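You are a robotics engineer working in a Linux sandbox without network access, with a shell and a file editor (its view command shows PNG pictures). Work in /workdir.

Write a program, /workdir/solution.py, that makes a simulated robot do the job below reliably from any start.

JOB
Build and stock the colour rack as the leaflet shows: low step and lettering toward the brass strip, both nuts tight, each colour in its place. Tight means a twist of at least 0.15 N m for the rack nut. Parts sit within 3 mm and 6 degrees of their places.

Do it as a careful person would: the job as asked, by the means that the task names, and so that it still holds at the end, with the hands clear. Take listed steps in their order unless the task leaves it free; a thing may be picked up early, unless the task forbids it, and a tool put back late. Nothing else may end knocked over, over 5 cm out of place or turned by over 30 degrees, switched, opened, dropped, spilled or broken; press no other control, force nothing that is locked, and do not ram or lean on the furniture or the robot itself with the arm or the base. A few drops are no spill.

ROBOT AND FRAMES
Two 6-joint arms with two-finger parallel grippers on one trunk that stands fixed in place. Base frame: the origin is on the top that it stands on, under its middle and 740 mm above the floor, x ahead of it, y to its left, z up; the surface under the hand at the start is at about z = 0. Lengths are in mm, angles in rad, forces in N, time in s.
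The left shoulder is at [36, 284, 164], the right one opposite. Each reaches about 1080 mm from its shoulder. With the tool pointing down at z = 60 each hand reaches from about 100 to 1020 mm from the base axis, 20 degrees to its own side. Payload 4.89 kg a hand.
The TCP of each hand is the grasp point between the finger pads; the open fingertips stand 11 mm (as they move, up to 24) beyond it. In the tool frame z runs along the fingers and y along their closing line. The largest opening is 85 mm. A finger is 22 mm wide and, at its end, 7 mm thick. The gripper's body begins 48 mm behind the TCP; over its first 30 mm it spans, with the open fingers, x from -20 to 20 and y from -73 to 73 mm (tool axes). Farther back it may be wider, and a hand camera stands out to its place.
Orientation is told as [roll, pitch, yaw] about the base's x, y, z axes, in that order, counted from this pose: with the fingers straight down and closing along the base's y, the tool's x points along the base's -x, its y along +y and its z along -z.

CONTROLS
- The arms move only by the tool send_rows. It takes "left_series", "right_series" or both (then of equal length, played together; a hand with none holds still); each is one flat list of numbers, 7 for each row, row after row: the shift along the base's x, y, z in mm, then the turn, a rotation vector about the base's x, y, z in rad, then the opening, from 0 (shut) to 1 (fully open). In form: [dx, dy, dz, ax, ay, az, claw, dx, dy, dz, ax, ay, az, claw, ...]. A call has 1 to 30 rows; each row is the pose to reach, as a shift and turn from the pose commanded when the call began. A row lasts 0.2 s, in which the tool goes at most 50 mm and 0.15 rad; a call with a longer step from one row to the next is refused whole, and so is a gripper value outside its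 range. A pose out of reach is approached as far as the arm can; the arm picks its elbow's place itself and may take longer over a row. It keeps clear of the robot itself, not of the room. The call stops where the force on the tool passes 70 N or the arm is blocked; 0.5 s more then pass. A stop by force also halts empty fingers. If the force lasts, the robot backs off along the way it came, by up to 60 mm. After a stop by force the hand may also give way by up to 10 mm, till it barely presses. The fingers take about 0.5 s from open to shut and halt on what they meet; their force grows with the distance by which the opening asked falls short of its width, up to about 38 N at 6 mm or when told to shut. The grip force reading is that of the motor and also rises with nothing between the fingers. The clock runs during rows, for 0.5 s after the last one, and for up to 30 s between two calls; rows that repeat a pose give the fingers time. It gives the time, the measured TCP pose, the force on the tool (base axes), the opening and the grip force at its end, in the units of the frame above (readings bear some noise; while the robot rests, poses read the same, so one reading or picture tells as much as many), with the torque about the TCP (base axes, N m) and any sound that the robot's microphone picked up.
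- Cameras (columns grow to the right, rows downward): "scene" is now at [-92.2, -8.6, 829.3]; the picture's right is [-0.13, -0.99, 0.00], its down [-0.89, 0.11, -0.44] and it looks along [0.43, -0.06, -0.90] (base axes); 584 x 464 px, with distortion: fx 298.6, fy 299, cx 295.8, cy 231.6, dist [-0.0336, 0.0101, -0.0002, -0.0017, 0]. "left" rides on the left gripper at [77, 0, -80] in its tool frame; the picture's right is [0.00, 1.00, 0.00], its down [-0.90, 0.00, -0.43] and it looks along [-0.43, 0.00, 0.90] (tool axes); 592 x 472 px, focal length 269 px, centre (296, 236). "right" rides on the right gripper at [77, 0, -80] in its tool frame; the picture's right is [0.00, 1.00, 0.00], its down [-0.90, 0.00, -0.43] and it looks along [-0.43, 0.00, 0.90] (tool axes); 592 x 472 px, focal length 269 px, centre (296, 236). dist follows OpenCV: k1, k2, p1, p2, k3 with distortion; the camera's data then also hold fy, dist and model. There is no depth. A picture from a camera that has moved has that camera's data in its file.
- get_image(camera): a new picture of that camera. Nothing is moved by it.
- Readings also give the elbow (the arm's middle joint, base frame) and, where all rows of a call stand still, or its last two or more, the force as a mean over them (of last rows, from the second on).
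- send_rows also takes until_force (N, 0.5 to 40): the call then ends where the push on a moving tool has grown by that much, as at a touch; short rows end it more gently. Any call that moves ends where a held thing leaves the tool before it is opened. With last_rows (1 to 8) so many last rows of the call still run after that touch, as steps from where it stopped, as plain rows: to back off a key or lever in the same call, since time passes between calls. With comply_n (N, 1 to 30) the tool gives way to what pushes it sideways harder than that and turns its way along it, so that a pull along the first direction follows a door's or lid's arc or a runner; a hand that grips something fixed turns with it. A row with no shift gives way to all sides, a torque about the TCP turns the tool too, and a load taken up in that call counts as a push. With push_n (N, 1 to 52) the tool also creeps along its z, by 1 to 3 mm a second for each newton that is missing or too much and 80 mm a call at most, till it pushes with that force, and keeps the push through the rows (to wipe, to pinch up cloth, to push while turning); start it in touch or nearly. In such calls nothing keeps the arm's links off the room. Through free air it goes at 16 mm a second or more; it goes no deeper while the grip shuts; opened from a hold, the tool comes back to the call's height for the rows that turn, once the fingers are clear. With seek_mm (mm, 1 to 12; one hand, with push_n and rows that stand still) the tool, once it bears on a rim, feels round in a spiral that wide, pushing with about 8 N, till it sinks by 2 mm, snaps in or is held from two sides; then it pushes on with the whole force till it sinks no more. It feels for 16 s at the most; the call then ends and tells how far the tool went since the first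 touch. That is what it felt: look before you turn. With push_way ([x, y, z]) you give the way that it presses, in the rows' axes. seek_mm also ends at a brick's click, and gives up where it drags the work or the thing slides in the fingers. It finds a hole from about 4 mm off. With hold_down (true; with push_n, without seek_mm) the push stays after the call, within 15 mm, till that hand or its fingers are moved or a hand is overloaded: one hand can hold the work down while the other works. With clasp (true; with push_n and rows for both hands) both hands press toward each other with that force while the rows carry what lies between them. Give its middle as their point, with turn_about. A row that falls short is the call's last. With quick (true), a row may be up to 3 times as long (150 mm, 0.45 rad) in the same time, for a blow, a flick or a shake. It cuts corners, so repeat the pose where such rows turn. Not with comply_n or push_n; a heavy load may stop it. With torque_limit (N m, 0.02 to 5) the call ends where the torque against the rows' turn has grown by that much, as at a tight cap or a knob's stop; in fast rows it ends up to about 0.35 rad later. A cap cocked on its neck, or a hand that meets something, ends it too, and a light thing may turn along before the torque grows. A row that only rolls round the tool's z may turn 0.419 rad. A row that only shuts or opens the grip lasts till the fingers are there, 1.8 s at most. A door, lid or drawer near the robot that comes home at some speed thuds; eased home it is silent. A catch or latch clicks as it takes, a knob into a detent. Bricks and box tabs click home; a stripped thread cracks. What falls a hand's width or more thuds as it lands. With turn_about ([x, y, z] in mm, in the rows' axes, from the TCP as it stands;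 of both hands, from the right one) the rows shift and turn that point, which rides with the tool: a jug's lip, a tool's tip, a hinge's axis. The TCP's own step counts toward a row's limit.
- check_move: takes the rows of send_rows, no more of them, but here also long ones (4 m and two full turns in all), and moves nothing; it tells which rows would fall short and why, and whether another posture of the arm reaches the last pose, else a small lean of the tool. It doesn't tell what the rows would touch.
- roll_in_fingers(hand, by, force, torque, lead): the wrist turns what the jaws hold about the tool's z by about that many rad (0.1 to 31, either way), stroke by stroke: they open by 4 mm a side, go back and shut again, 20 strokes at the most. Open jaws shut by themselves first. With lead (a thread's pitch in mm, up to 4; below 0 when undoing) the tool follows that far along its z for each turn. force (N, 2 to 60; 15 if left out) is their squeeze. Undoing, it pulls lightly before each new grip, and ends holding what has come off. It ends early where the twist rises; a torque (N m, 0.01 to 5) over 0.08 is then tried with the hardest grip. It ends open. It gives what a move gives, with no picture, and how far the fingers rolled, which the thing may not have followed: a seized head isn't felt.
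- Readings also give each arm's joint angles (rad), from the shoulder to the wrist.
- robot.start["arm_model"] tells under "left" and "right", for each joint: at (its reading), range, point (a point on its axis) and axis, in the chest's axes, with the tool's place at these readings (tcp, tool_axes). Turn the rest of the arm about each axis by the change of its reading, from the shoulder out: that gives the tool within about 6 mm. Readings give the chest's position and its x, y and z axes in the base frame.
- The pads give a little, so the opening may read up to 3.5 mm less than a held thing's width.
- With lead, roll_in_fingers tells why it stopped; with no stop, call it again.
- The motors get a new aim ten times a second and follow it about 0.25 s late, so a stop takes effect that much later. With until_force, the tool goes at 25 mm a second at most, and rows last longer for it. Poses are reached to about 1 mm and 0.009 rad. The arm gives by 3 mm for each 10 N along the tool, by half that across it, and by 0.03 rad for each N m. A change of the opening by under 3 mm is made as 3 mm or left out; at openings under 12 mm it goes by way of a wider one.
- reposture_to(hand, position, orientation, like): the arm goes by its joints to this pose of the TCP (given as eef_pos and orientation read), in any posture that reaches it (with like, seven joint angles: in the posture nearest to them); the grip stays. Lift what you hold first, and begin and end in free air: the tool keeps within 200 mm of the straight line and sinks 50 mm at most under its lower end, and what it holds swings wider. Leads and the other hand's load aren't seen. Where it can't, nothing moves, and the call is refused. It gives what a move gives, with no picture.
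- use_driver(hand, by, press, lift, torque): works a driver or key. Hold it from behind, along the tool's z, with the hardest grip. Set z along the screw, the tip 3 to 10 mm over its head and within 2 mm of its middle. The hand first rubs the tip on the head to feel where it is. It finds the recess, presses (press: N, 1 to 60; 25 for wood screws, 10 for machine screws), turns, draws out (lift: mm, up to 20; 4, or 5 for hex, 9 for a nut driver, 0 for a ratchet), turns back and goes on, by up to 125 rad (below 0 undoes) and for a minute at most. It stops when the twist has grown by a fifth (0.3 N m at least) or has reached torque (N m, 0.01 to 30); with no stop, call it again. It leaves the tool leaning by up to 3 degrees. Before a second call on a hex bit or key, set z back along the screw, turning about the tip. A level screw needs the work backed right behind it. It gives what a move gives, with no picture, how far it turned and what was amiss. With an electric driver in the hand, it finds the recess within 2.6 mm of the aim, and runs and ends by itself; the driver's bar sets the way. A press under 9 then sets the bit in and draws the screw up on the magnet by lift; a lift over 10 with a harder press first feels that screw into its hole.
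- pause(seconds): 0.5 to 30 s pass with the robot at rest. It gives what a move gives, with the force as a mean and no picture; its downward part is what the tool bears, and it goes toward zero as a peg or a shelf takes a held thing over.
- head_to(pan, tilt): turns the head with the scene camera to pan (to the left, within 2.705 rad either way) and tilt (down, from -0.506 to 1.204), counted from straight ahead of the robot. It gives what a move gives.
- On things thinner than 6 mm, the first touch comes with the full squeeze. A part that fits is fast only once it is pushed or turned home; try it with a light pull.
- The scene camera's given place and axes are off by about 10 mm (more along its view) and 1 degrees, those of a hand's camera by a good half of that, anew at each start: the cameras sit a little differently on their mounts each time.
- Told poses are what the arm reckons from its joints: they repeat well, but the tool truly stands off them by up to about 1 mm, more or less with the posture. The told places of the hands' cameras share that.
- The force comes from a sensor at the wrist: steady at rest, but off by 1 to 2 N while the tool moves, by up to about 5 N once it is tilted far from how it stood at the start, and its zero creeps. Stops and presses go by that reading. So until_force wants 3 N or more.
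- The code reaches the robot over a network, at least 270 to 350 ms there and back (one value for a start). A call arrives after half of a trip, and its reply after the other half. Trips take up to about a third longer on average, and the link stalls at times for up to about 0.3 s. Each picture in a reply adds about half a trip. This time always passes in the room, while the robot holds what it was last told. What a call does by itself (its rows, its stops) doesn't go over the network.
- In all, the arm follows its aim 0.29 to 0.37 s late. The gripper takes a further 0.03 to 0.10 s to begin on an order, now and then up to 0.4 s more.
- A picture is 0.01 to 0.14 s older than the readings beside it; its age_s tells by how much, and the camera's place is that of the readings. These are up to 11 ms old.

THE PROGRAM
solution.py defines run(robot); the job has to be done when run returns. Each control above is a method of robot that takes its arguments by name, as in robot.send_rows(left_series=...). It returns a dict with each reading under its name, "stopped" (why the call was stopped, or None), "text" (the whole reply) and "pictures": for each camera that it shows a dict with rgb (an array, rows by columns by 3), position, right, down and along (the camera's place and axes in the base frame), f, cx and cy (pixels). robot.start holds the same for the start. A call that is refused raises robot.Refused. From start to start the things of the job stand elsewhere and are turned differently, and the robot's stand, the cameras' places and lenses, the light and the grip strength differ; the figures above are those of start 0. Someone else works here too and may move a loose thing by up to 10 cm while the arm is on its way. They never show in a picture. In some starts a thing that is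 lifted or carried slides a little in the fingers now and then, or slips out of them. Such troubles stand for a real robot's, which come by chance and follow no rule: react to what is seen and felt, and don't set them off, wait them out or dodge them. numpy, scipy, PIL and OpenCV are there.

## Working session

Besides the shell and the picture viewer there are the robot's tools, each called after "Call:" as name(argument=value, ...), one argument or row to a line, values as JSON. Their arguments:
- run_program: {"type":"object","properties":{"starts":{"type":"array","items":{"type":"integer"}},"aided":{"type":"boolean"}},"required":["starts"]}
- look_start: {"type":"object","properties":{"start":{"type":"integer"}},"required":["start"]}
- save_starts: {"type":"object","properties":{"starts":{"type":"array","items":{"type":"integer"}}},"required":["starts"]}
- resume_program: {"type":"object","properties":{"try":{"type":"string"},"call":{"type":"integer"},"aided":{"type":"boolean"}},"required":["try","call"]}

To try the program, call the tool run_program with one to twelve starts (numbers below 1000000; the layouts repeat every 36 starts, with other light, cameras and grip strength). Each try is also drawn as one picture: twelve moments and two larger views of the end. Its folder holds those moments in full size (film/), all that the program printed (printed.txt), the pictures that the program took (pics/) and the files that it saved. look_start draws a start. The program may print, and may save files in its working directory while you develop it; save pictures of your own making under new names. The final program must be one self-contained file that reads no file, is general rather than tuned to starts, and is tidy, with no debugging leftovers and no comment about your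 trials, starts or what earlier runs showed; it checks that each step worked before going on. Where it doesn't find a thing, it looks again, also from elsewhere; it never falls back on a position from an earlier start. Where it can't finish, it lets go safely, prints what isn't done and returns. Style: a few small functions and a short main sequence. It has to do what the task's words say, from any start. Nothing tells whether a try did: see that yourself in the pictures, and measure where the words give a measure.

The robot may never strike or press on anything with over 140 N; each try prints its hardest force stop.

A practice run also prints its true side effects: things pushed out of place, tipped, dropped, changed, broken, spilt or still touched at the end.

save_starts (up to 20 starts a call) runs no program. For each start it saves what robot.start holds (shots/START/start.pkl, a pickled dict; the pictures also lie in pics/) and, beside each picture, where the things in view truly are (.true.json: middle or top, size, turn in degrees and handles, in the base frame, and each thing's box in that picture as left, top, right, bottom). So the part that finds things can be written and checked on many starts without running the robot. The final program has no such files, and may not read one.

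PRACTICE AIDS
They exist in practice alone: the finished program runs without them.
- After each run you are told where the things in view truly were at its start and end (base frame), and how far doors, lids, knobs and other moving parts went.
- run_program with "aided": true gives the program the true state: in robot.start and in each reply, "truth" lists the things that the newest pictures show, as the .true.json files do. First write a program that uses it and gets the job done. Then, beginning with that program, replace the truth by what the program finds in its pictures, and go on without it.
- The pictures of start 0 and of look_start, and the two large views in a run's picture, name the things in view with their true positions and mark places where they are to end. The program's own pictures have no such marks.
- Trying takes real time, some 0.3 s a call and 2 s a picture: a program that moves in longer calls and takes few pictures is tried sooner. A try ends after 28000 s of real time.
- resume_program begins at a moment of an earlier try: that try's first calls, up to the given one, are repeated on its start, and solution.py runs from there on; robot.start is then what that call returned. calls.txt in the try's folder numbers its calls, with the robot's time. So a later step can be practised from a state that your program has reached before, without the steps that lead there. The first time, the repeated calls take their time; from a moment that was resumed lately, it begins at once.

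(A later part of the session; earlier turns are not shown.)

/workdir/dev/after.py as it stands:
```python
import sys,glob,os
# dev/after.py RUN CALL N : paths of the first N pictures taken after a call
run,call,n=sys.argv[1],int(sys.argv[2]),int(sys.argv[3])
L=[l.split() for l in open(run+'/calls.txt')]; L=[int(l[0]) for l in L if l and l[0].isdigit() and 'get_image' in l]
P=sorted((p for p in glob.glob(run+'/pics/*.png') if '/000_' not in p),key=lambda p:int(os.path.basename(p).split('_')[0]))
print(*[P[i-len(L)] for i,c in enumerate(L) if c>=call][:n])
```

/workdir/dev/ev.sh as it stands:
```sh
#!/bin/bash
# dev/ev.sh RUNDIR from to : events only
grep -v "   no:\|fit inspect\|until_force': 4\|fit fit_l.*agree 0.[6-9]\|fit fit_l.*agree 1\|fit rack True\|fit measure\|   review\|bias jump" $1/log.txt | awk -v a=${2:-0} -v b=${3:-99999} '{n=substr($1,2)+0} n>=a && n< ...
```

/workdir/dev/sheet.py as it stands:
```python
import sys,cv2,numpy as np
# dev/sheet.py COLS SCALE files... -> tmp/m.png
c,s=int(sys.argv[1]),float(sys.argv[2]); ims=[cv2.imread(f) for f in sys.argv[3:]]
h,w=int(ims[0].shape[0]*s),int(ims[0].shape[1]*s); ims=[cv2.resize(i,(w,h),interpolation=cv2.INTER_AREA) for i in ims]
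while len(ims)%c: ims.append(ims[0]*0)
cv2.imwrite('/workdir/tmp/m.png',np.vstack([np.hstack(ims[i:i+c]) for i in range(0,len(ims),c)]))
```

Call:
run_program(
  starts=[72,73,74,75,76,77,78,79,80,81],
  aided=true,
)

```text
start 72: the program ran to its end; ended at 1017 s after 403 calls; force stops 0; side effects: none; picture: runs/052_start72/film.png
truly, at the start (base frame, mm): marble plinth middle [376.0, -5.0, 9.0], turned -90.0 degrees; stepped side middle [272.0, 231.0, 62.0], turned -84.0 degrees; stepped side middle [278.0, 179.0, 62.0], turned -84.0 degrees; rack shelf middle [294.0, -215.0, 6.0], turned -1.0 degrees; rack shelf middle [592.0, -329.0, 6.0], turned -85.0 degrees; rack shelf middle [297.0, -460.0, 6.0], turned 42.0 degrees; back board middle [494.0, -285.0, 69.0], turned -90.0 degrees; gold glitter pot middle [195.0, -8.0, 13.0], turned -155.0 degrees; pink glitter pot middle [270.0, -299.0, 13.0], turned -161.0 degrees; silver glitter pot middle [153.0, 163.0, 13.0], turned 66.0 degrees; teal glitter pot middle [448.0, 182.0, 13.0], turned 117.0 degrees; black powder jar middle [282.0, 441.0, 21.0], turned -134.0 degrees; beige powder jar middle [189.0, 307.0, 21.0], turned 95.0 degrees; purple powder jar middle [76.0, 57.0, 21.0], turned -98.0 degrees; yellow powder jar middle [258.0, 362.0, 21.0], turned 25.0 degrees; red lacquer bottle middle [451.0, 267.0, 34.0], turned 9.0 degrees
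truly, at the end (base frame, mm): marble plinth middle [376.0, -5.0, 9.0], turned -90.0 degrees; stepped side middle [272.0, 231.0, 62.0], turned -84.0 degrees; stepped side middle [368.0, -69.0, 21.0], turned 179.0 degrees; rack shelf middle [294.0, -215.0, 6.0], turned -1.0 degrees; rack shelf middle [592.0, -329.0, 6.0], turned -85.0 degrees; rack shelf middle [297.0, -460.0, 6.0], turned 42.0 degrees; back board middle [494.0, -285.0, 69.0], turned -90.0 degrees; gold glitter pot middle [195.0, -8.0, 13.0], turned -155.0 degrees; pink glitter pot middle [270.0, -299.0, 13.0], turned -161.0 degrees; silver glitter pot middle [153.0, 163.0, 13.0], turned 66.0 degrees; teal glitter pot middle [448.0, 182.0, 13.0], turned 117.0 degrees; black powder jar middle [282.0, 441.0, 21.0], turned -134.0 degrees; beige powder jar middle [189.0, 307.0, 21.0], turned 95.0 degrees; purple powder jar middle [76.0, 57.0, 21.0], turned -98.0 degrees; yellow powder jar middle [258.0, 362.0, 21.0], turned 25.0 degrees; red lacquer bottle middle [451.0, 267.0, 34.0], turned 9.0 degrees
The side: dropped on purpose.
The side: it is out of reach.
The side: it is out of reach.
The side: it is out of reach.
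The side: it is out of reach.
The side: it is out of reach.
The side: it is out of reach.
The side: it is out of reach.
The side: it is out of reach.
The side: it is out of reach.
The side: it is out of reach.
The side: it is out of reach.
Stopped: the rack cannot be built without the side.
Not in the rack: side, side, shelf, shelf, shelf, nut, nut, back board, red bottle, orange bottle, green bottle, blue bottle, black jar, beige jar, purple jar, yellow jar, gold pot, pink pot, silver pot, teal pot

start 73: the program ran to its end; ended at 501 s after 208 calls; force stops 0; side effects: none; picture: runs/052_start73/film.png
truly, at the start (base frame, mm): marble plinth middle [402.0, -186.0, 9.0], turned -90.0 degrees; stepped side middle [337.0, 75.0, 62.0], turned -93.0 degrees; stepped side middle [334.0, 23.0, 62.0], turned -93.0 degrees; rack shelf middle [368.0, -365.0, 6.0], turned 0.0 degrees; rack shelf middle [311.0, -442.0, 6.0], turned 0.0 degrees; rack shelf middle [380.0, -603.0, 6.0], turned -48.0 degrees; back board middle [596.0, -447.0, 69.0], turned -106.0 degrees; gold glitter pot middle [71.0, -116.0, 13.0], turned -180.0 degrees; pink glitter pot middle [148.0, -205.0, 13.0], turned -10.0 degrees; silver glitter pot middle [131.0, -135.0, 13.0], turned 127.0 degrees; teal glitter pot middle [271.0, -268.0, 13.0], turned 100.0 degrees; black powder jar middle [287.0, 215.0, 21.0], turned -153.0 degrees; beige powder jar middle [484.0, 53.0, 21.0], turned -5.0 degrees; purple powder jar middle [250.0, -153.0, 21.0], turned 171.0 degrees; yellow powder jar middle [193.0, 34.0, 21.0], turned 6.0 degrees; red lacquer bottle middle [411.0, 143.0, 34.0], turned -108.0 degrees
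truly, at the end (base frame, mm): marble plinth middle [402.0, -186.0, 9.0], turned -90.0 degrees; stepped side middle [405.0, -300.0, 64.0], turned -90.0 degrees; stepped side middle [404.0, -72.0, 64.0], turned -90.0 degrees; rack shelf middle [368.0, -365.0, 6.0], turned 0.0 degrees; rack shelf middle [311.0, -442.0, 6.0], turned 0.0 degrees; rack shelf middle [380.0, -603.0, 6.0], turned -48.0 degrees; back board middle [596.0, -447.0, 69.0], turned -106.0 degrees; gold glitter pot middle [71.0, -116.0, 13.0], turned -180.0 degrees; pink glitter pot middle [148.0, -205.0, 13.0], turned -10.0 degrees; silver glitter pot middle [131.0, -135.0, 13.0], turned 127.0 degrees; teal glitter pot middle [271.0, -268.0, 13.0], turned 100.0 degrees; black powder jar middle [287.0, 215.0, 21.0], turned -153.0 degrees; beige powder jar middle [484.0, 53.0, 21.0], turned -5.0 degrees; purple powder jar middle [250.0, -153.0, 21.0], turned 171.0 degrees; yellow powder jar middle [193.0, 34.0, 21.0], turned 6.0 degrees; red lacquer bottle middle [411.0, 143.0, 34.0], turned -108.0 degrees
The side: dropped on purpose.
The side: dropped on purpose.
Stopped: dev stop.
Not in the rack: shelf, shelf, shelf, nut, nut, back board, red bottle, orange bottle, green bottle, blue bottle, black jar, beige jar, purple jar, yellow jar, gold pot, pink pot, silver pot, teal pot

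start 74: the program ran to its end; ended at 475 s after 214 calls; force stops 0; side effects: none; picture: runs/052_start74/film.png
truly, at the start (base frame, mm): marble plinth middle [364.0, -128.0, 9.0], turned -85.0 degrees; stepped side middle [279.0, 177.0, 62.0], turned -80.0 degrees; stepped side middle [288.0, 125.0, 62.0], turned -80.0 degrees; rack shelf middle [316.0, -310.0, 6.0], turned 0.0 degrees; rack shelf middle [292.0, -396.0, 6.0], turned -2.0 degrees; rack shelf middle [203.0, -527.0, 6.0], turned 176.0 degrees; back board middle [508.0, -434.0, 69.0], turned -82.0 degrees; gold glitter pot middle [139.0, -130.0, 13.0], turned 150.0 degrees; pink glitter pot middle [76.0, -254.0, 13.0], turned -169.0 degrees; silver glitter pot middle [81.0, -116.0, 13.0], turned -125.0 degrees; teal glitter pot middle [114.0, -25.0, 13.0], turned 22.0 degrees; black powder jar middle [269.0, 258.0, 21.0], turned 120.0 degrees; beige powder jar middle [285.0, 372.0, 21.0], turned -20.0 degrees; purple powder jar middle [404.0, 79.0, 21.0], turned 91.0 degrees; yellow powder jar middle [359.0, 264.0, 21.0], turned -71.0 degrees; red lacquer bottle middle [159.0, 363.0, 34.0], turned -140.0 degrees
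truly, at the end (base frame, mm): marble plinth middle [364.0, -128.0, 9.0], turned -85.0 degrees; stepped side middle [377.0, -242.0, 64.0], turned -85.0 degrees; stepped side middle [359.0, -14.0, 64.0], turned -85.0 degrees; rack shelf middle [316.0, -310.0, 6.0], turned 0.0 degrees; rack shelf middle [292.0, -396.0, 6.0], turned -2.0 degrees; rack shelf middle [203.0, -527.0, 6.0], turned 176.0 degrees; back board middle [508.0, -434.0, 69.0], turned -82.0 degrees; gold glitter pot middle [139.0, -130.0, 13.0], turned 150.0 degrees; pink glitter pot middle [76.0, -254.0, 13.0], turned -169.0 degrees; silver glitter pot middle [81.0, -116.0, 13.0], turned -125.0 degrees; teal glitter pot middle [114.0, -25.0, 13.0], turned 22.0 degrees; black powder jar middle [269.0, 258.0, 21.0], turned 120.0 degrees; beige powder jar middle [285.0, 372.0, 21.0], turned -20.0 degrees; purple powder jar middle [404.0, 79.0, 21.0], turned 91.0 degrees; yellow powder jar middle [359.0, 264.0, 21.0], turned -71.0 degrees; red lacquer bottle middle [159.0, 363.0, 34.0], turned -140.0 degrees
The side: dropped on purpose.
The side: dropped on purpose.
Stopped: dev stop.
Not in the rack: shelf, shelf, shelf, nut, nut, back board, red bottle, orange bottle, green bottle, blue bottle, black jar, beige jar, purple jar, yellow jar, gold pot, pink pot, silver pot, teal pot

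start 75: the program ran to its end; ended at 477 s after 215 calls; force stops 0; side effects: none; picture: runs/052_start75/film.png
truly, at the start (base frame, mm): marble plinth middle [378.0, -111.0, 9.0], turned -94.0 degrees; stepped side middle [344.0, 124.0, 62.0], turned -88.0 degrees; stepped side middle [346.0, 73.0, 62.0], turned -88.0 degrees; rack shelf middle [313.0, -310.0, 6.0], turned 8.0 degrees; rack shelf middle [327.0, -391.0, 6.0], turned -1.0 degrees; rack shelf middle [363.0, -459.0, 6.0], turned 3.0 degrees; back board middle [558.0, -404.0, 69.0], turned -74.0 degrees; gold glitter pot middle [177.0, -217.0, 13.0], turned 174.0 degrees; pink glitter pot middle [397.0, -545.0, 13.0], turned -24.0 degrees; silver glitter pot middle [113.0, -6.0, 13.0], turned 0.0 degrees; teal glitter pot middle [148.0, -163.0, 13.0], turned -18.0 degrees; black powder jar middle [252.0, 203.0, 21.0], turned 135.0 degrees; beige powder jar middle [115.0, 178.0, 21.0], turned -99.0 degrees; purple powder jar middle [119.0, 264.0, 21.0], turned -59.0 degrees; yellow powder jar middle [229.0, -53.0, 21.0], turned -146.0 degrees; red lacquer bottle middle [328.0, 347.0, 34.0], turned 161.0 degrees
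truly, at the end (base frame, mm): marble plinth middle [378.0, -111.0, 9.0], turned -94.0 degrees; stepped side middle [389.0, 2.0, 64.0], turned -94.0 degrees; stepped side middle [373.0, -225.0, 64.0], turned -94.0 degrees; rack shelf middle [313.0, -310.0, 6.0], turned 8.0 degrees; rack shelf middle [327.0, -391.0, 6.0], turned -1.0 degrees; rack shelf middle [363.0, -459.0, 6.0], turned 3.0 degrees; back board middle [558.0, -404.0, 69.0], turned -74.0 degrees; gold glitter pot middle [177.0, -217.0, 13.0], turned 174.0 degrees; pink glitter pot middle [397.0, -545.0, 13.0], turned -24.0 degrees; silver glitter pot middle [113.0, -6.0, 13.0], turned 0.0 degrees; teal glitter pot middle [148.0, -163.0, 13.0], turned -18.0 degrees; black powder jar middle [252.0, 203.0, 21.0], turned 135.0 degrees; beige powder jar middle [115.0, 178.0, 21.0], turned -99.0 degrees; purple powder jar middle [119.0, 264.0, 21.0], turned -59.0 degrees; yellow powder jar middle [229.0, -53.0, 21.0], turned -146.0 degrees; red lacquer bottle middle [328.0, 347.0, 34.0], turned 161.0 degrees
The side: dropped on purpose.
The side: dropped on purpose.
Stopped: dev stop.
Not in the rack: shelf, shelf, shelf, nut, nut, back board, red bottle, orange bottle, green bottle, blue bottle, black jar, beige jar, purple jar, yellow jar, gold pot, pink pot, silver pot, teal pot

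start 76: the program ran to its end; ended at 456 s after 209 calls; force stops 0; side effects: none; picture: runs/052_start76/film.png
truly, at the start (base frame, mm): marble plinth middle [417.0, -168.0, 9.0], turned -94.0 degrees; stepped side middle [385.0, 70.0, 62.0], turned -93.0 degrees; stepped side middle [382.0, 18.0, 62.0], turned -93.0 degrees; rack shelf middle [319.0, -359.0, 6.0], turned -2.0 degrees; rack shelf middle [304.0, -620.0, 6.0], turned 1.0 degrees; rack shelf middle [281.0, -513.0, 6.0], turned -4.0 degrees; back board middle [594.0, -447.0, 69.0], turned -59.0 degrees; gold glitter pot middle [460.0, -432.0, 13.0], turned 39.0 degrees; pink glitter pot middle [121.0, -220.0, 13.0], turned 70.0 degrees; silver glitter pot middle [276.0, -65.0, 13.0], turned 35.0 degrees; teal glitter pot middle [247.0, -165.0, 13.0], turned -54.0 degrees; black powder jar middle [157.0, -157.0, 21.0], turned 141.0 degrees; beige powder jar middle [135.0, 98.0, 21.0], turned 164.0 degrees; purple powder jar middle [417.0, 187.0, 21.0], turned 43.0 degrees; yellow powder jar middle [183.0, 180.0, 21.0], turned -66.0 degrees; red lacquer bottle middle [117.0, 35.0, 34.0], turned -30.0 degrees
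truly, at the end (base frame, mm): marble plinth middle [416.0, -167.0, 9.0], turned -94.0 degrees; stepped side middle [427.0, -54.0, 64.0], turned -94.0 degrees; stepped side middle [411.0, -281.0, 64.0], turned -94.0 degrees; rack shelf middle [319.0, -359.0, 6.0], turned -2.0 degrees; rack shelf middle [304.0, -620.0, 6.0], turned 1.0 degrees; rack shelf middle [281.0, -513.0, 6.0], turned -4.0 degrees; back board middle [594.0, -447.0, 69.0], turned -59.0 degrees; gold glitter pot middle [460.0, -432.0, 13.0], turned 39.0 degrees; pink glitter pot middle [121.0, -220.0, 13.0], turned 70.0 degrees; silver glitter pot middle [276.0, -65.0, 13.0], turned 35.0 degrees; teal glitter pot middle [247.0, -165.0, 13.0], turned -54.0 degrees; black powder jar middle [157.0, -157.0, 21.0], turned 141.0 degrees; beige powder jar middle [135.0, 98.0, 21.0], turned 164.0 degrees; purple powder jar middle [417.0, 187.0, 21.0], turned 43.0 degrees; yellow powder jar middle [183.0, 180.0, 21.0], turned -66.0 degrees; red lacquer bottle middle [117.0, 35.0, 34.0], turned -30.0 degrees
The side: dropped on purpose.
The side: dropped on purpose.
Stopped: dev stop.
Not in the rack: shelf, shelf, shelf, nut, nut, back board, red bottle, orange bottle, green bottle, blue bottle, black jar, beige jar, purple jar, yellow jar, gold pot, pink pot, silver pot, teal pot

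start 77: the program ran to its end; ended at 563 s after 246 calls; force stops 0; side effects: none; picture: runs/052_start77/film.png
truly, at the start (base frame, mm): marble plinth middle [413.0, -69.0, 9.0], turned -85.0 degrees; stepped side middle [386.0, 173.0, 62.0], turned -86.0 degrees; stepped side middle [389.0, 121.0, 62.0], turned -86.0 degrees; rack shelf middle [385.0, -259.0, 6.0], turned 1.0 degrees; rack shelf middle [362.0, -329.0, 6.0], turned -2.0 degrees; rack shelf middle [328.0, -501.0, 6.0], turned 89.0 degrees; back board middle [586.0, -324.0, 69.0], turned -110.0 degrees; gold glitter pot middle [267.0, -169.0, 13.0], turned 144.0 degrees; pink glitter pot middle [190.0, -69.0, 13.0], turned 133.0 degrees; silver glitter pot middle [170.0, -235.0, 13.0], turned 78.0 degrees; teal glitter pot middle [181.0, 16.0, 13.0], turned -131.0 degrees; black powder jar middle [393.0, 306.0, 21.0], turned 173.0 degrees; purple powder jar middle [504.0, 216.0, 21.0], turned 87.0 degrees; red lacquer bottle middle [601.0, 314.0, 34.0], turned 18.0 degrees; orange lacquer bottle middle [309.0, 327.0, 34.0], turned -108.0 degrees; green lacquer bottle middle [366.0, 238.0, 34.0], turned -168.0 degrees
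truly, at the end (base frame, mm): marble plinth middle [413.0, -69.0, 9.0], turned -85.0 degrees; stepped side middle [406.0, 45.0, 64.0], turned -85.0 degrees; stepped side middle [425.0, -182.0, 64.0], turned -86.0 degrees; rack shelf middle [385.0, -259.0, 6.0], turned 1.0 degrees; rack shelf middle [362.0, -329.0, 6.0], turned -2.0 degrees; rack shelf middle [328.0, -501.0, 6.0], turned 89.0 degrees; back board middle [586.0, -324.0, 69.0], turned -110.0 degrees; gold glitter pot middle [267.0, -169.0, 13.0], turned 144.0 degrees; pink glitter pot middle [190.0, -69.0, 13.0], turned 133.0 degrees; silver glitter pot middle [170.0, -235.0, 13.0], turned 78.0 degrees; teal glitter pot middle [181.0, 16.0, 13.0], turned -131.0 degrees; black powder jar middle [393.0, 306.0, 21.0], turned 173.0 degrees; beige powder jar middle [234.0, 415.0, 21.0], turned -88.0 degrees; purple powder jar middle [504.0, 216.0, 21.0], turned 87.0 degrees; yellow powder jar middle [206.0, 355.0, 21.0], turned -148.0 degrees; red lacquer bottle middle [601.0, 314.0, 34.0], turned 18.0 degrees
The side: dropped on purpose.
The side: dropped on purpose.
The side: the left hand did not arrive: out of reach.
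Stopped: dev stop.
Not in the rack: shelf, shelf, shelf, nut, nut, back board, red bottle, orange bottle, green bottle, blue bottle, black jar, beige jar, purple jar, yellow jar, gold pot, pink pot, silver pot, teal pot

start 78: the program ran to its end; ended at 1351 s after 547 calls; force stops 0; side effects: none; picture: runs/052_start78/film.png
truly, at the start (base frame, mm): marble plinth middle [330.0, -71.0, 9.0], turned -83.0 degrees; stepped side middle [266.0, 175.0, 62.0], turned -80.0 degrees; stepped side middle [275.0, 124.0, 62.0], turned -80.0 degrees; rack shelf middle [324.0, -259.0, 6.0], turned 2.0 degrees; rack shelf middle [286.0, -339.0, 6.0], turned 0.0 degrees; rack shelf middle [297.0, -410.0, 6.0], turned 1.0 degrees; back board middle [524.0, -308.0, 69.0], turned -72.0 degrees; gold glitter pot middle [408.0, 138.0, 13.0], turned -180.0 degrees; pink glitter pot middle [188.0, -1.0, 13.0], turned -25.0 degrees; silver glitter pot middle [150.0, -190.0, 13.0], turned -127.0 degrees; teal glitter pot middle [123.0, -97.0, 13.0], turned 115.0 degrees; black powder jar middle [206.0, 271.0, 21.0], turned -4.0 degrees; beige powder jar middle [229.0, 413.0, 21.0], turned -62.0 degrees; purple powder jar middle [439.0, 258.0, 21.0], turned 178.0 degrees; yellow powder jar middle [-9.0, 122.0, 21.0], turned -16.0 degrees; red lacquer bottle middle [258.0, 269.0, 34.0], turned -55.0 degrees
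truly, at the end (base frame, mm): marble plinth middle [330.0, -71.0, 9.0], turned -83.0 degrees; stepped side middle [346.0, -184.0, 64.0], turned -83.0 degrees; stepped side middle [323.0, -13.0, 21.0], turned 123.0 degrees; rack shelf middle [324.0, -259.0, 6.0], turned 2.0 degrees; rack shelf middle [286.0, -339.0, 6.0], turned 0.0 degrees; rack shelf middle [297.0, -410.0, 6.0], turned 1.0 degrees; back board middle [524.0, -308.0, 69.0], turned -72.0 degrees; gold glitter pot middle [408.0, 138.0, 13.0], turned -180.0 degrees; pink glitter pot middle [188.0, -1.0, 13.0], turned -25.0 degrees; silver glitter pot middle [150.0, -190.0, 13.0], turned -127.0 degrees; teal glitter pot middle [123.0, -97.0, 13.0], turned 115.0 degrees; black powder jar middle [206.0, 271.0, 21.0], turned -4.0 degrees; beige powder jar middle [229.0, 413.0, 21.0], turned -62.0 degrees; purple powder jar middle [439.0, 258.0, 21.0], turned 178.0 degrees; yellow powder jar middle [-9.0, 122.0, 21.0], turned -16.0 degrees; red lacquer bottle middle [258.0, 269.0, 34.0], turned -55.0 degrees
The side: dropped on purpose.
The side: dropped on purpose.
The side: it is out of reach.
The side: it is out of reach.
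The side: it is not where it was seen.
The side: it is out of reach.
The side: it is out of reach.
The side: it is out of reach.
The side: it is out of reach.
The side: it is out of reach.
The side: it is out of reach.
The side: it is out of reach.
The side: it is out of reach.
Stopped: the rack cannot be built without the side.
Not in the rack: side, shelf, shelf, shelf, nut, nut, back board, red bottle, orange bottle, green bottle, blue bottle, black jar, beige jar, purple jar, yellow jar, gold pot, pink pot, silver pot, teal pot

start 79: the program ran to its end; ended at 1153 s after 467 calls; force stops 0; side effects: none; picture: runs/052_start79/film.png
truly, at the start (base frame, mm): marble plinth middle [401.0, -70.0, 9.0], turned -90.0 degrees; stepped side middle [339.0, 181.0, 62.0], turned -90.0 degrees; stepped side middle [339.0, 129.0, 62.0], turned -90.0 degrees; rack shelf middle [262.0, -256.0, 6.0], turned 5.0 degrees; rack shelf middle [276.0, -344.0, 6.0], turned 6.0 degrees; rack shelf middle [287.0, -491.0, 6.0], turned -167.0 degrees; back board middle [595.0, -348.0, 69.0], turned -110.0 degrees; gold glitter pot middle [246.0, -116.0, 13.0], turned -108.0 degrees; pink glitter pot middle [266.0, 2.0, 13.0], turned -151.0 degrees; silver glitter pot middle [144.0, 182.0, 13.0], turned 121.0 degrees; teal glitter pot middle [212.0, 1.0, 13.0], turned 16.0 degrees; black powder jar middle [175.0, 249.0, 21.0], turned -95.0 degrees; beige powder jar middle [293.0, 368.0, 21.0], turned -43.0 degrees; purple powder jar middle [503.0, 173.0, 21.0], turned -70.0 degrees; red lacquer bottle middle [380.0, 291.0, 34.0], turned 168.0 degrees; orange lacquer bottle middle [142.0, 41.0, 34.0], turned 118.0 degrees
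truly, at the end (base frame, mm): marble plinth middle [401.0, -70.0, 9.0], turned -90.0 degrees; stepped side middle [404.0, -9.0, 21.0], turned 110.0 degrees; stepped side middle [403.0, -184.0, 64.0], turned -90.0 degrees; rack shelf middle [262.0, -256.0, 6.0], turned 5.0 degrees; rack shelf middle [276.0, -344.0, 6.0], turned 6.0 degrees; rack shelf middle [287.0, -491.0, 6.0], turned -167.0 degrees; back board middle [595.0, -348.0, 69.0], turned -110.0 degrees; gold glitter pot middle [246.0, -116.0, 13.0], turned -108.0 degrees; pink glitter pot middle [266.0, 2.0, 13.0], turned -151.0 degrees; silver glitter pot middle [144.0, 182.0, 13.0], turned 121.0 degrees; teal glitter pot middle [212.0, 1.0, 13.0], turned 16.0 degrees; black powder jar middle [175.0, 249.0, 21.0], turned -95.0 degrees; beige powder jar middle [293.0, 368.0, 21.0], turned -43.0 degrees; purple powder jar middle [503.0, 173.0, 21.0], turned -70.0 degrees; yellow powder jar middle [103.0, 295.0, 21.0], turned 89.0 degrees; red lacquer bottle middle [380.0, 291.0, 34.0], turned 168.0 degrees
The side: dropped on purpose.
The side: dropped on purpose.
The side: it is out of reach.
The side: it is out of reach.
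The side: it is out of reach.
The side: it is out of reach.
The side: it is out of reach.
The side: it is out of reach.
The side: it is out of reach.
The side: it is out of reach.
The side: it is out of reach.
The side: it is out of reach.
The side: it is out of reach.
Stopped: the rack cannot be built without the side.
Not in the rack: side, shelf, shelf, shelf, nut, nut, back board, red bottle, orange bottle, green bottle, blue bottle, black jar, beige jar, purple jar, yellow jar, gold pot, pink pot, silver pot, teal pot

start 80: the program ran to its end; ended at 465 s after 203 calls; force stops 0; side effects: none; picture: runs/052_start80/film.png
truly, at the start (base frame, mm): marble plinth middle [406.0, -254.0, 9.0], turned -93.0 degrees; stepped side middle [335.0, -22.0, 62.0], turned -87.0 degrees; stepped side middle [338.0, -74.0, 62.0], turned -87.0 degrees; rack shelf middle [344.0, -463.0, 6.0], turned 1.0 degrees; rack shelf middle [281.0, -553.0, 6.0], turned 180.0 degrees; rack shelf middle [274.0, -693.0, 6.0], turned 6.0 degrees; back board middle [519.0, -599.0, 69.0], turned -94.0 degrees; gold glitter pot middle [177.0, -255.0, 13.0], turned -57.0 degrees; pink glitter pot middle [151.0, -192.0, 13.0], turned 87.0 degrees; silver glitter pot middle [283.0, 120.0, 13.0], turned -154.0 degrees; teal glitter pot middle [268.0, -216.0, 13.0], turned -118.0 degrees; black powder jar middle [72.0, -108.0, 21.0], turned -142.0 degrees; beige powder jar middle [166.0, 157.0, 21.0], turned 155.0 degrees; purple powder jar middle [522.0, 112.0, 21.0], turned 157.0 degrees; yellow powder jar middle [339.0, 94.0, 21.0], turned 109.0 degrees; red lacquer bottle middle [377.0, 167.0, 34.0], turned 97.0 degrees
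truly, at the end (base frame, mm): marble plinth middle [406.0, -254.0, 9.0], turned -93.0 degrees; stepped side middle [416.0, -141.0, 64.0], turned -93.0 degrees; stepped side middle [402.0, -368.0, 64.0], turned -93.0 degrees; rack shelf middle [344.0, -463.0, 6.0], turned 1.0 degrees; rack shelf middle [281.0, -553.0, 6.0], turned 180.0 degrees; rack shelf middle [274.0, -693.0, 6.0], turned 6.0 degrees; back board middle [519.0, -599.0, 69.0], turned -94.0 degrees; gold glitter pot middle [177.0, -255.0, 13.0], turned -57.0 degrees; pink glitter pot middle [151.0, -192.0, 13.0], turned 87.0 degrees; silver glitter pot middle [283.0, 120.0, 13.0], turned -154.0 degrees; teal glitter pot middle [268.0, -216.0, 13.0], turned -118.0 degrees; black powder jar middle [72.0, -108.0, 21.0], turned -142.0 degrees; beige powder jar middle [166.0, 157.0, 21.0], turned 155.0 degrees; purple powder jar middle [522.0, 112.0, 21.0], turned 157.0 degrees; yellow powder jar middle [339.0, 94.0, 21.0], turned 109.0 degrees; red lacquer bottle middle [377.0, 167.0, 34.0], turned 97.0 degrees
The side: dropped on purpose.
The side: dropped on purpose.
Stopped: dev stop.
Not in the rack: shelf, shelf, shelf, nut, nut, back board, red bottle, orange bottle, green bottle, blue bottle, black jar, beige jar, purple jar, yellow jar, gold pot, pink pot, silver pot, teal pot

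start 81: the program ran to its end; ended at 501 s after 215 calls; force stops 0; side effects: none; picture: runs/052_start81/film.png
truly, at the start (base frame, mm): marble plinth middle [415.0, -65.0, 9.0], turned -92.0 degrees; stepped side middle [362.0, 159.0, 62.0], turned -90.0 degrees; stepped side middle [362.0, 107.0, 62.0], turned -90.0 degrees; rack shelf middle [331.0, -262.0, 6.0], turned -1.0 degrees; rack shelf middle [291.0, -329.0, 6.0], turned 2.0 degrees; rack shelf middle [343.0, -476.0, 6.0], turned -32.0 degrees; back board middle [590.0, -326.0, 69.0], turned -90.0 degrees; gold glitter pot middle [248.0, -25.0, 13.0], turned 65.0 degrees; pink glitter pot middle [237.0, -113.0, 13.0], turned -109.0 degrees; silver glitter pot middle [156.0, -125.0, 13.0], turned -74.0 degrees; teal glitter pot middle [268.0, -170.0, 13.0], turned 50.0 degrees; black powder jar middle [120.0, 267.0, 21.0], turned -15.0 degrees; beige powder jar middle [164.0, 168.0, 21.0], turned 1.0 degrees; purple powder jar middle [85.0, 23.0, 21.0], turned -144.0 degrees; yellow powder jar middle [432.0, 337.0, 21.0], turned 144.0 degrees; red lacquer bottle middle [285.0, 328.0, 34.0], turned 168.0 degrees
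truly, at the end (base frame, mm): marble plinth middle [415.0, -65.0, 9.0], turned -92.0 degrees; stepped side middle [414.0, -180.0, 64.0], turned -92.0 degrees; stepped side middle [422.0, 48.0, 64.0], turned -92.0 degrees; rack shelf middle [331.0, -262.0, 6.0], turned -1.0 degrees; rack shelf middle [291.0, -329.0, 6.0], turned 2.0 degrees; rack shelf middle [343.0, -476.0, 6.0], turned -32.0 degrees; back board middle [590.0, -326.0, 69.0], turned -90.0 degrees; gold glitter pot middle [248.0, -25.0, 13.0], turned 65.0 degrees; pink glitter pot middle [237.0, -113.0, 13.0], turned -109.0 degrees; silver glitter pot middle [156.0, -125.0, 13.0], turned -74.0 degrees; teal glitter pot middle [268.0, -170.0, 13.0], turned 50.0 degrees; black powder jar middle [120.0, 267.0, 21.0], turned -15.0 degrees; beige powder jar middle [164.0, 168.0, 21.0], turned 1.0 degrees; purple powder jar middle [85.0, 23.0, 21.0], turned -144.0 degrees; yellow powder jar middle [432.0, 337.0, 21.0], turned 144.0 degrees; red lacquer bottle middle [285.0, 328.0, 34.0], turned 168.0 degrees
The side: dropped on purpose.
The side: dropped on purpose.
Stopped: dev stop.
Not in the rack: shelf, shelf, shelf, nut, nut, back board, red bottle, orange bottle, green bottle, blue bottle, black jar, beige jar, purple jar, yellow jar, gold pot, pink pot, silver pot, teal pot
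```

```bash
cd /workdir; for s in 72 73 74 75 76 77 78 79 80 81; do echo "== $s"; grep -h "DROP\|LOOKED\| plan \|!!\|CATCH" runs/052_start$s/log.txt | grep -v "dropped on purpose" | sed 's/  */ /g' | head -9 | cut -c1-150; done
```

```text
== 72
[75 155s] plan left hand [298.97 181.87 80.7 0. 0. 0.1 ] w 6 goal [ 399.96 -118.94 82.78 0. 0. -0. ]
[85 174s] DROP side [370.65 -58.81 49.96]
[114 252s] LOOKED side [368.45 -68.98 21. ] tilt 90 truth (111, [368.0, -69.0, 21.0], 179.0, 90)
[114 252s] !! plan it is out of reach
[136 309s] LOOKED side [368.45 -69.14 21. ] tilt 90 truth (133, [368.0, -69.0, 21.0], 179.0, 90)
[136 309s] !! plan it is out of reach
[181 431s] LOOKED side [368.24 -69.23 21. ] tilt 90 truth (178, [368.0, -69.0, 21.0], 179.0, 90)
[181 431s] !! plan it is out of reach
[203 488s] LOOKED side [368.4 -69.15 21. ] tilt 90 truth (200, [368.0, -69.0, 21.0], 179.0, 90)
== 73
[78 173s] plan right hand [355.25 22.53 80.7 0. 0. -0.05] w 6 goal [ 426.66 -299.4 82.53 0. 0. 0.01]
[85 185s] DROP side [332.93 23.91 30.83]
[104 244s] LOOKED side [333.3 24.29 61.5 ] tilt 0 truth (101, [334.0, 24.0, 62.0], -93.0, 0)
[108 260s] plan right hand [357.88 74.38 80.7 0. 0. -0.05] w 6 goal [ 426.66 -299.4 82.53 0. 0. 0.01]
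[141 337s] plan right hand [355.28 23.16 80.7 -0. -0. -0.05] w 6 goal [424.67 -71.29 82.65 0. 0. 0.01]
[148 348s] DROP side [333.55 23.87 30.81]
[167 408s] LOOKED side [333.26 24.82 61.5 ] tilt 0 truth (164, [334.0, 24.0, 62.0], -93.0, 0)
[171 423s] plan right hand [355.23 23.78 80.7 -0. 0. -0.05] w 6 goal [424.67 -71.29 82.65 0. 0. 0.01]
== 74
[75 159s] plan left hand [308.49 129.47 80.7 0. 0. 0.16] w 6 goal [ 396.99 -239.42 82.46 0. 0. 0.08]
[82 170s] DROP side [286.53 125.01 31.03]
[97 207s] LOOKED side [286.42 125.6 61.5 ] tilt 0 truth (94, [288.0, 125.0, 62.0], -80.0, 0)
[102 226s] plan right hand [299.71 180.61 80.7 0. 0. 0.16] w 6 goal [ 396.99 -239.42 82.46 0. 0. 0.08]
[139 308s] plan right hand [308.1 129.35 80.7 0. 0. 0.17] w 6 goal [379.45 -11.94 83.49 0. 0. 0.08]
[149 326s] DROP side [359.21 -35.57 32.79]
[173 384s] LOOKED side [361.4 -35.96 73.5 ] tilt 0 truth (170, [362.0, -37.0, 74.0], -85.0, 0)
[177 398s] plan right hand [383.32 -34.17 92.7 0. 0. 0.08] w 6 goal [379.45 -11.94 83.49 0. 0. 0.08]
== 75
[75 154s] plan left hand [367.76 73.78 80.7 0. 0. 0.04] w 6 goal [ 395.06 -226.89 82.57 0. 0. -0.07]
[85 170s] DROP side [345.72 72.08 50.05]
[109 223s] LOOKED side [349.27 75.83 61.43] tilt 6 truth (106, [349.0, 76.0, 62.0], -87.0, 6)
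[113 237s] plan right hand [396.99 63.33 85.88 0. -0.54 1.62] w 66 goal [ 418.85 -245.94 86.14 0. -0.65 1.5 ]
[134 288s] CATCH [0.68 0.07 8.69] F [0.7, -1.0, 1.2] M [0.13, 0.12, 0.15]
[151 319s] plan right hand [365.74 125.74 80.7 0. 0. 0.05] w 6 goal [410.42 0.95 82.3 0. 0. -0.07]
[161 335s] DROP side [345.65 122.37 49.75]
[180 393s] LOOKED side [359.07 97.46 61.5 ] tilt 0 truth (177, [359.0, 98.0, 62.0], -94.0, 0)
[184 406s] plan left hand [381.02 95.99 80.7 -0. 0. -0.07] w 6 goal [410.42 0.95 82.3 0. 0. -0.07]
== 76
[78 168s] plan right hand [402.79 17.06 80.7 0. 0. -0.05] w 6 goal [ 434.01 -283.01 82.13 0. 0. -0.06]
[88 185s] DROP side [ 408.73 -135.94 50.32]
[112 239s] LOOKED side [ 406.16 -153.69 21. ] tilt 90 truth (109, [406.0, -154.0, 21.0], -161.0, 90)
[116 250s] plan right hand [ 453.19 -174.16 39.7 0. -0.65 1.57] w 66 goal [ 460.07 -265.82 83.48 -0. 0.92 1.51]
[132 287s] CATCH [ 0.1 -0.27 10.27] F [2.1, -2.6, 2.1] M [0.39, 0.11, -0.16]
[147 314s] plan right hand [405.44 69.1 80.7 0. 0. -0.04] w 6 goal [447.6 -55.3 82.53 0. 0. -0.06]
[157 331s] DROP side [383.99 69.39 49.89]
[172 370s] LOOKED side [387.02 43.1 61.5 ] tilt 0 truth (169, [388.0, 43.0, 62.0], -93.0, 0)
[176 385s] plan right hand [408.98 41.85 80.7 0. -0. -0.06] w 6 goal [447.6 -55.3 82.53 0. 0. -0.06]
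== 77
[75 156s] plan left hand [411.68 122.7 80.7 0. 0. 0.06] w 6 goal [ 446.75 -180.56 82.11 0. 0. 0.08]
[85 174s] DROP side [ 423.03 -160.42 31.41]
[114 253s] LOOKED side [ 422.87 -160.18 73.5 ] tilt 0 truth (111, [422.0, -160.0, 74.0], -85.0, 0)
[118 266s] plan right hand [ 444.8 -158.44 92.7 0. 0. 0.08] w 6 goal [ 446.75 -180.56 82.11 0. 0. 0.08]
[147 331s] plan right hand [408.56 174.6 80.7 0. 0. 0.06] w 6 goal [428.23 46.78 82.69 0. 0. 0.08]
[154 342s] DROP side [385.87 172.51 30.86]
[174 403s] LOOKED side [387.16 172.61 61.5 ] tilt 0 truth (171, [386.0, 173.0, 62.0], -86.0, 0)
[178 415s] plan left hand [409.11 174.01 80.7 0. 0. 0.06] w 6 goal [428.23 46.78 82.69 0. 0. 0.08]
[188 432s] !! travel the left hand did not arrive: out of reach
== 78
[75 156s] plan left hand [287.17 179.7 80.7 0. 0. 0.18] w 6 goal [ 368.77 -180.78 82.63 0. 0. 0.12]
[85 173s] DROP side [294.43 109.92 139.97]
[142 321s] LOOKED side [291.82 134.56 73.5 ] tilt 0 truth (139, [292.0, 133.0, 72.0], -79.0, 0)
[146 332s] plan left hand [334.8 160.36 96.27 -0. -0.65 -1.39] w 66 goal [ 391.45 -160.41 86.2 0. -0.65 -1.45]
[175 390s] CATCH [-0.42 0.23 8.93] F [1.4, -0.3, 0.0] M [0.12, -0.06, 0.04]
[186 410s] plan left hand [296.57 129.08 80.7 0. 0. 0.18] w 6 goal [340.7 45.63 82.17 0. 0. 0.12]
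[196 426s] DROP side [321.56 21.1 31.47]
[224 501s] LOOKED side [323.73 -12.7 21. ] tilt 90 truth (221, [323.0, -13.0, 21.0], 123.0, 90)
[224 501s] !! plan it is out of reach
== 79
[75 151s] plan left hand [360.59 180.62 80.7 0. 0. 0. ] w 6 goal [ 426.12 -184.24 82.07 0. 0. 0. ]
[85 166s] DROP side [338.85 180.14 79.76]
[100 200s] LOOKED side [338.86 180.39 61.5 ] tilt 0 truth (97, [339.0, 181.0, 62.0], -90.0, 0)
[105 218s] plan right hand [360.9 129.27 80.7 0. 0. -0. ] w 6 goal [ 426.12 -184.24 82.07 0. 0. 0. ]
[136 284s] plan right hand [360.86 180.37 80.7 0. -0. -0. ] w 6 goal [426.04 43.7 83.34 0. 0. 0. ]
[146 300s] DROP side [404.05 21.69 32.64]
[178 398s] LOOKED side [404.16 -8.91 21. ] tilt 90 truth (175, [404.0, -9.0, 21.0], 110.0, 90)
[178 398s] !! plan it is out of reach
[200 454s] LOOKED side [404.32 -9.01 21. ] tilt 90 truth (197, [404.0, -9.0, 21.0], 110.0, 90)
== 80
[78 173s] plan right hand [357.14 -20.16 80.7 0. 0. 0.05] w 6 goal [ 424.91 -369.72 82.62 0. 0. -0.06]
[88 192s] DROP side [349.53 -61.23 139.84]
[103 228s] LOOKED side [336.47 -20.74 61.5 ] tilt 0 truth (100, [336.0, -21.0, 62.0], -87.0, 0)
[107 241s] plan right hand [359.89 -72.14 80.7 0. 0. 0.05] w 6 goal [ 424.91 -369.72 82.62 0. 0. -0.06]
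[140 318s] plan right hand [358.44 -19.63 80.7 0. 0. 0.05] w 6 goal [ 437.6 -142.18 83.32 0. 0. -0.05]
[147 330s] DROP side [335.95 -21.13 30.95]
[162 369s] LOOKED side [336.04 -21.67 61.5 ] tilt 0 truth (159, [335.0, -22.0, 62.0], -87.0, 0)
[166 383s] plan right hand [358.01 -20.47 80.7 0. -0. 0.05] w 6 goal [ 437.6 -142.18 83.32 0. 0. -0.05]
== 81
[75 153s] plan left hand [384.47 159.72 80.7 0. 0. 0.01] w 6 goal [ 436.7 -179.24 82.65 0. 0. -0.03]
[85 172s] DROP side [ 415.37 -156.59 139.57]
[114 250s] LOOKED side [ 415.08 -176.04 21. ] tilt 90 truth (111, [414.0, -177.0, 21.0], 172.0, 90)
[118 261s] plan right hand [ 460.96 -198.99 39.7 0. -0.65 1.52] w 66 goal [ 462.25 -161.29 84. 0. 0.92 1.54]
[134 312s] CATCH [0.49 0.15 7.23] F [0.1, -0.2, -0.5] M [0.06, 0.05, -0.07]
[145 332s] plan right hand [384.67 107.74 80.7 0. 0. 0.01] w 6 goal [443.68 48.81 82.38 0. 0. -0.03]
[155 348s] DROP side [382.91 80. 49.82]
[174 407s] LOOKED side [373.01 91.97 61.5 ] tilt 0 truth (171, [373.0, 92.0, 62.0], -92.0, 0)
[178 421s] plan left hand [395. 91.42 80.7 0. 0. -0.02] w 6 goal [443.68 48.81 82.38 0. 0. -0.03]
```

```bash
cd /workdir; cat dev/off.py | head -20; grep -n "^\[1[0-9][0-9] " runs/052_start72/log.txt | sed -n 1,12p | cut -c1-200; echo; W=260 dev/ev.sh runs/052_start77 176 200; grep "no:" runs/052_start77/log.txt | awk '{n=substr($1,2)+0} n>=176 && n<=200' | cut -c1-200; sed -n '/^ *18[3-9] /p' runs/052_start77/calls.txt | cut -c1-300
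```

```text
import sys,glob,pickle,time,os
sys.path.insert(0,'/workdir/dev')
for _f in sorted(glob.glob('/workdir/src/*.py')): exec(compile(open(_f).read(),_f,'exec'))
from mont import mont
np.set_printoptions(precision=3,suppress=True,linewidth=160)
class FakeArm:
    def __init__(s,name='left'): s.name=name; s.opening=85; s.frame_error=np.eye(4); s.mount_error=np.eye(4); s.load=None
def LV(path,arm): return View(pickle.load(open(path,'rb')),arm)
def draw(view,items=(),scale=2,reach=2,crop=None):
    im=np.clip(view.rgb*140,0,255).astype(np.uint8)[:,:,::-1].copy()
    im[view.hidden>0]=im[view.hidden>0]//2+np.uint8([60,0,0])
    im=cv2.resize(im,None,fx=scale,fy=scale,interpolation=cv2.INTER_CUBIC); allp=[]
    for shape,pose in items:
        m=match(view,shape,pose,reach); px=view.project(apply(pose,m[0])); e=misfit(view,m,pose); allp.append(px)
        for p,ok,er in zip(px,m[3],e):
            cv2.circle(im,tuple(np.round(((p+.5)*scale-.5)*16).astype(int)),20,(0,255,0) if ok and abs(er)<1 else (0,0,255),-1,cv2.LINE_AA,4)
    if crop is not None and allp and len(np.vstack(allp)):
        a=np.vstack(allp); lo=np.maximum(a.min(0)-crop,0)*scale; hi=(a.max(0)+crop)*scale
        im=im[int(lo[1]):int(hi[1]),int(lo[0]):int(hi[0])]
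    return im[::-1,::-1].copy()
9:[102 217s] find side True (array([368.35, -69.04,  21.  ]), 'tilt 1.57')
10:[111 239s]    fit fit_loose side right agree 0.93 [ 0.11  0.53 -0.04] [-8. -0. -7.]
11:[111 239s]    fit fit_level side right agree 0.91 [-0. -0. -0.] [0. 0. 0.]
12:[114 252s]  LOOKED side [368.45 -68.98  21.  ] tilt 90 truth (111, [368.0, -69.0, 21.0], 179.0, 90)
13:[114 252s] !! plan it is out of reach
14:[124 274s] find side True (array([368.46, -69.09,  21.  ]), 'tilt 1.57')
15:[133 296s]    fit fit_loose side right agree 0.94 [-0.07  0.62  0.04] [-9.  1. -6.]
16:[133 296s]    fit fit_level side right agree 0.93 [0.06 0.01 0.  ] [ 0.  0. -0.]
17:[136 309s]  LOOKED side [368.45 -69.14  21.  ] tilt 90 truth (133, [368.0, -69.0, 21.0], 179.0, 90)
18:[136 309s] !! plan it is out of reach
19:[166 377s] find side False (array([368.45, -69.14,  21.  ]), 'tilt 1.57')
20:[166 377s] find side True (array([368.01, -68.45,  23.73]), 'tilt 1.53')

[178 415s] plan left hand [409.11 174.01 80.7 0. 0. 0.06] w 6 goal [428.23 46.78 82.69 0. 0. 0.08]
[184 424s] picked, opening 6.1 F [0.3, -1.0, 0.1]
[188 432s] off course left [-0.48 -0.67 6.32] F [-2.7, 0.8, 15.1] bias [-0.62 -0.28 0.21]
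[188 432s] !! travel the left hand did not arrive: out of reach
[191 436s] off course left [ 0.4 0.88 -6.59] F [0.3, -0.8, -0.7] bias [-0.62 -0.28 0.21]
[191 436s] !! travel the left hand did not arrive: out of reach
[192 438s] CATCH [-37.31 355.47 23.66] F [0.7, -0.8, 0.8] M [0.1, 0.05, 0.02]
183 422.9 s send_rows
184 424.5 s send_rows
185 426.4 s send_rows
186 429.0 s send_rows
187 429.4 s check_move
188 431.8 s send_rows
189 433.1 s send_rows
```

```bash
cd /workdir; W=200 dev/ev.sh runs/052_start77 186 260; sed -n 186,200p runs/052_start77/calls.txt; python3 dev/sheet.py 3 0.8 $(python3 dev/after.py runs/052_start77 181 3) $(ls runs/052_start77/film/* | sed -n 9,11p)
```

```text
[188 432s] off course left [-0.48 -0.67 6.32] F [-2.7, 0.8, 15.1] bias [-0.62 -0.28 0.21]
[188 432s] !! travel the left hand did not arrive: out of reach
[191 436s] off course left [ 0.4 0.88 -6.59] F [0.3, -0.8, -0.7] bias [-0.62 -0.28 0.21]
[191 436s] !! travel the left hand did not arrive: out of reach
[192 438s] CATCH [-37.31 355.47 23.66] F [0.7, -0.8, 0.8] M [0.1, 0.05, 0.02]
[203 457s] find side True (array([387.51, 173.53, 61.43]), 'tilt 0.06')
[206 472s] LOOKED side [387.51 173.53 61.43] tilt 3 truth (203, [386.0, 174.0, 62.0], -86.0, 0)
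[210 484s] plan left hand [409.23 175.58 80.84 -0.06 -0.01 0.04] w 6 goal [428.23 46.78 82.69 0. 0. 0.08]
[216 494s] picked, opening 6.1 F [0.2, -0.1, -0.3]
[228 524s] fit fit_held side right agree 0.89 [0.96 0. 1.08] [-0. 19. -0.]
[237 539s] lower: True calls 2 [0.44 0.04 1.21] F [0.5, -0.6, 0.2]
[243 548s] seated [ 0.28 -0.22 0. 0. 0. 0.56]
186 429.0 s send_rows
187 429.4 s check_move
188 431.8 s send_rows
189 433.1 s send_rows
190 433.6 s check_move
191 435.9 s send_rows
192 437.8 s send_rows
193 439.4 s send_rows
194 441.7 s send_rows
195 442.2 s check_move
196 445.3 s send_rows
197 445.7 s get_image
198 446.4 s check_move
199 450.2 s send_rows
200 450.6 s get_image
```

View /workdir/tmp/m.png

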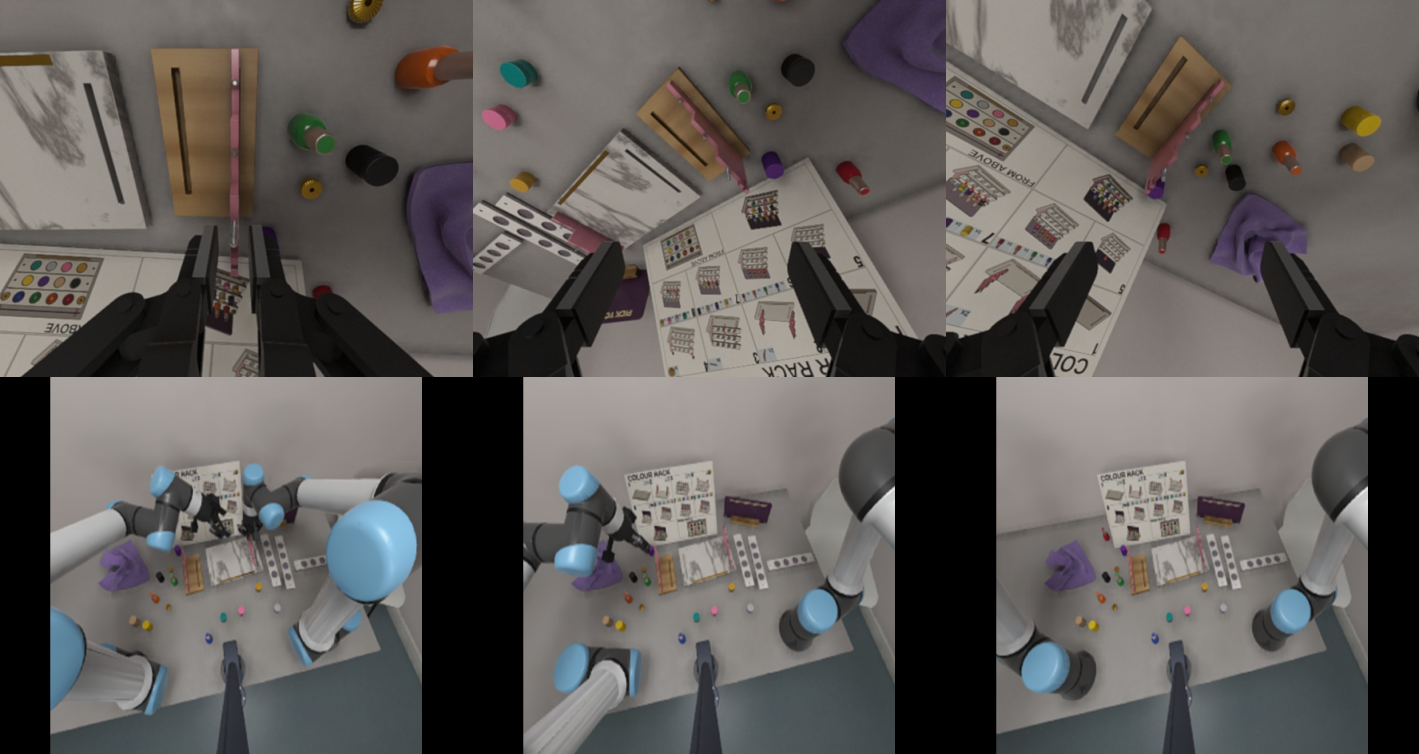

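```bash
cd /workdir; cat > solution.py <<'E'
def run(robot):
    print(robot.start['text'][:900] if 'text' in robot.start else '')
    for c in ('left','scene'):
        r=robot.get_image(camera=c)
        print([ (t['name'],t['centre'],t['yaw'],t['tilt']) for t in r['truth'] if 'side' in t['name'] or 'plinth' in t['name']])
E
```

```text
(no output)
```

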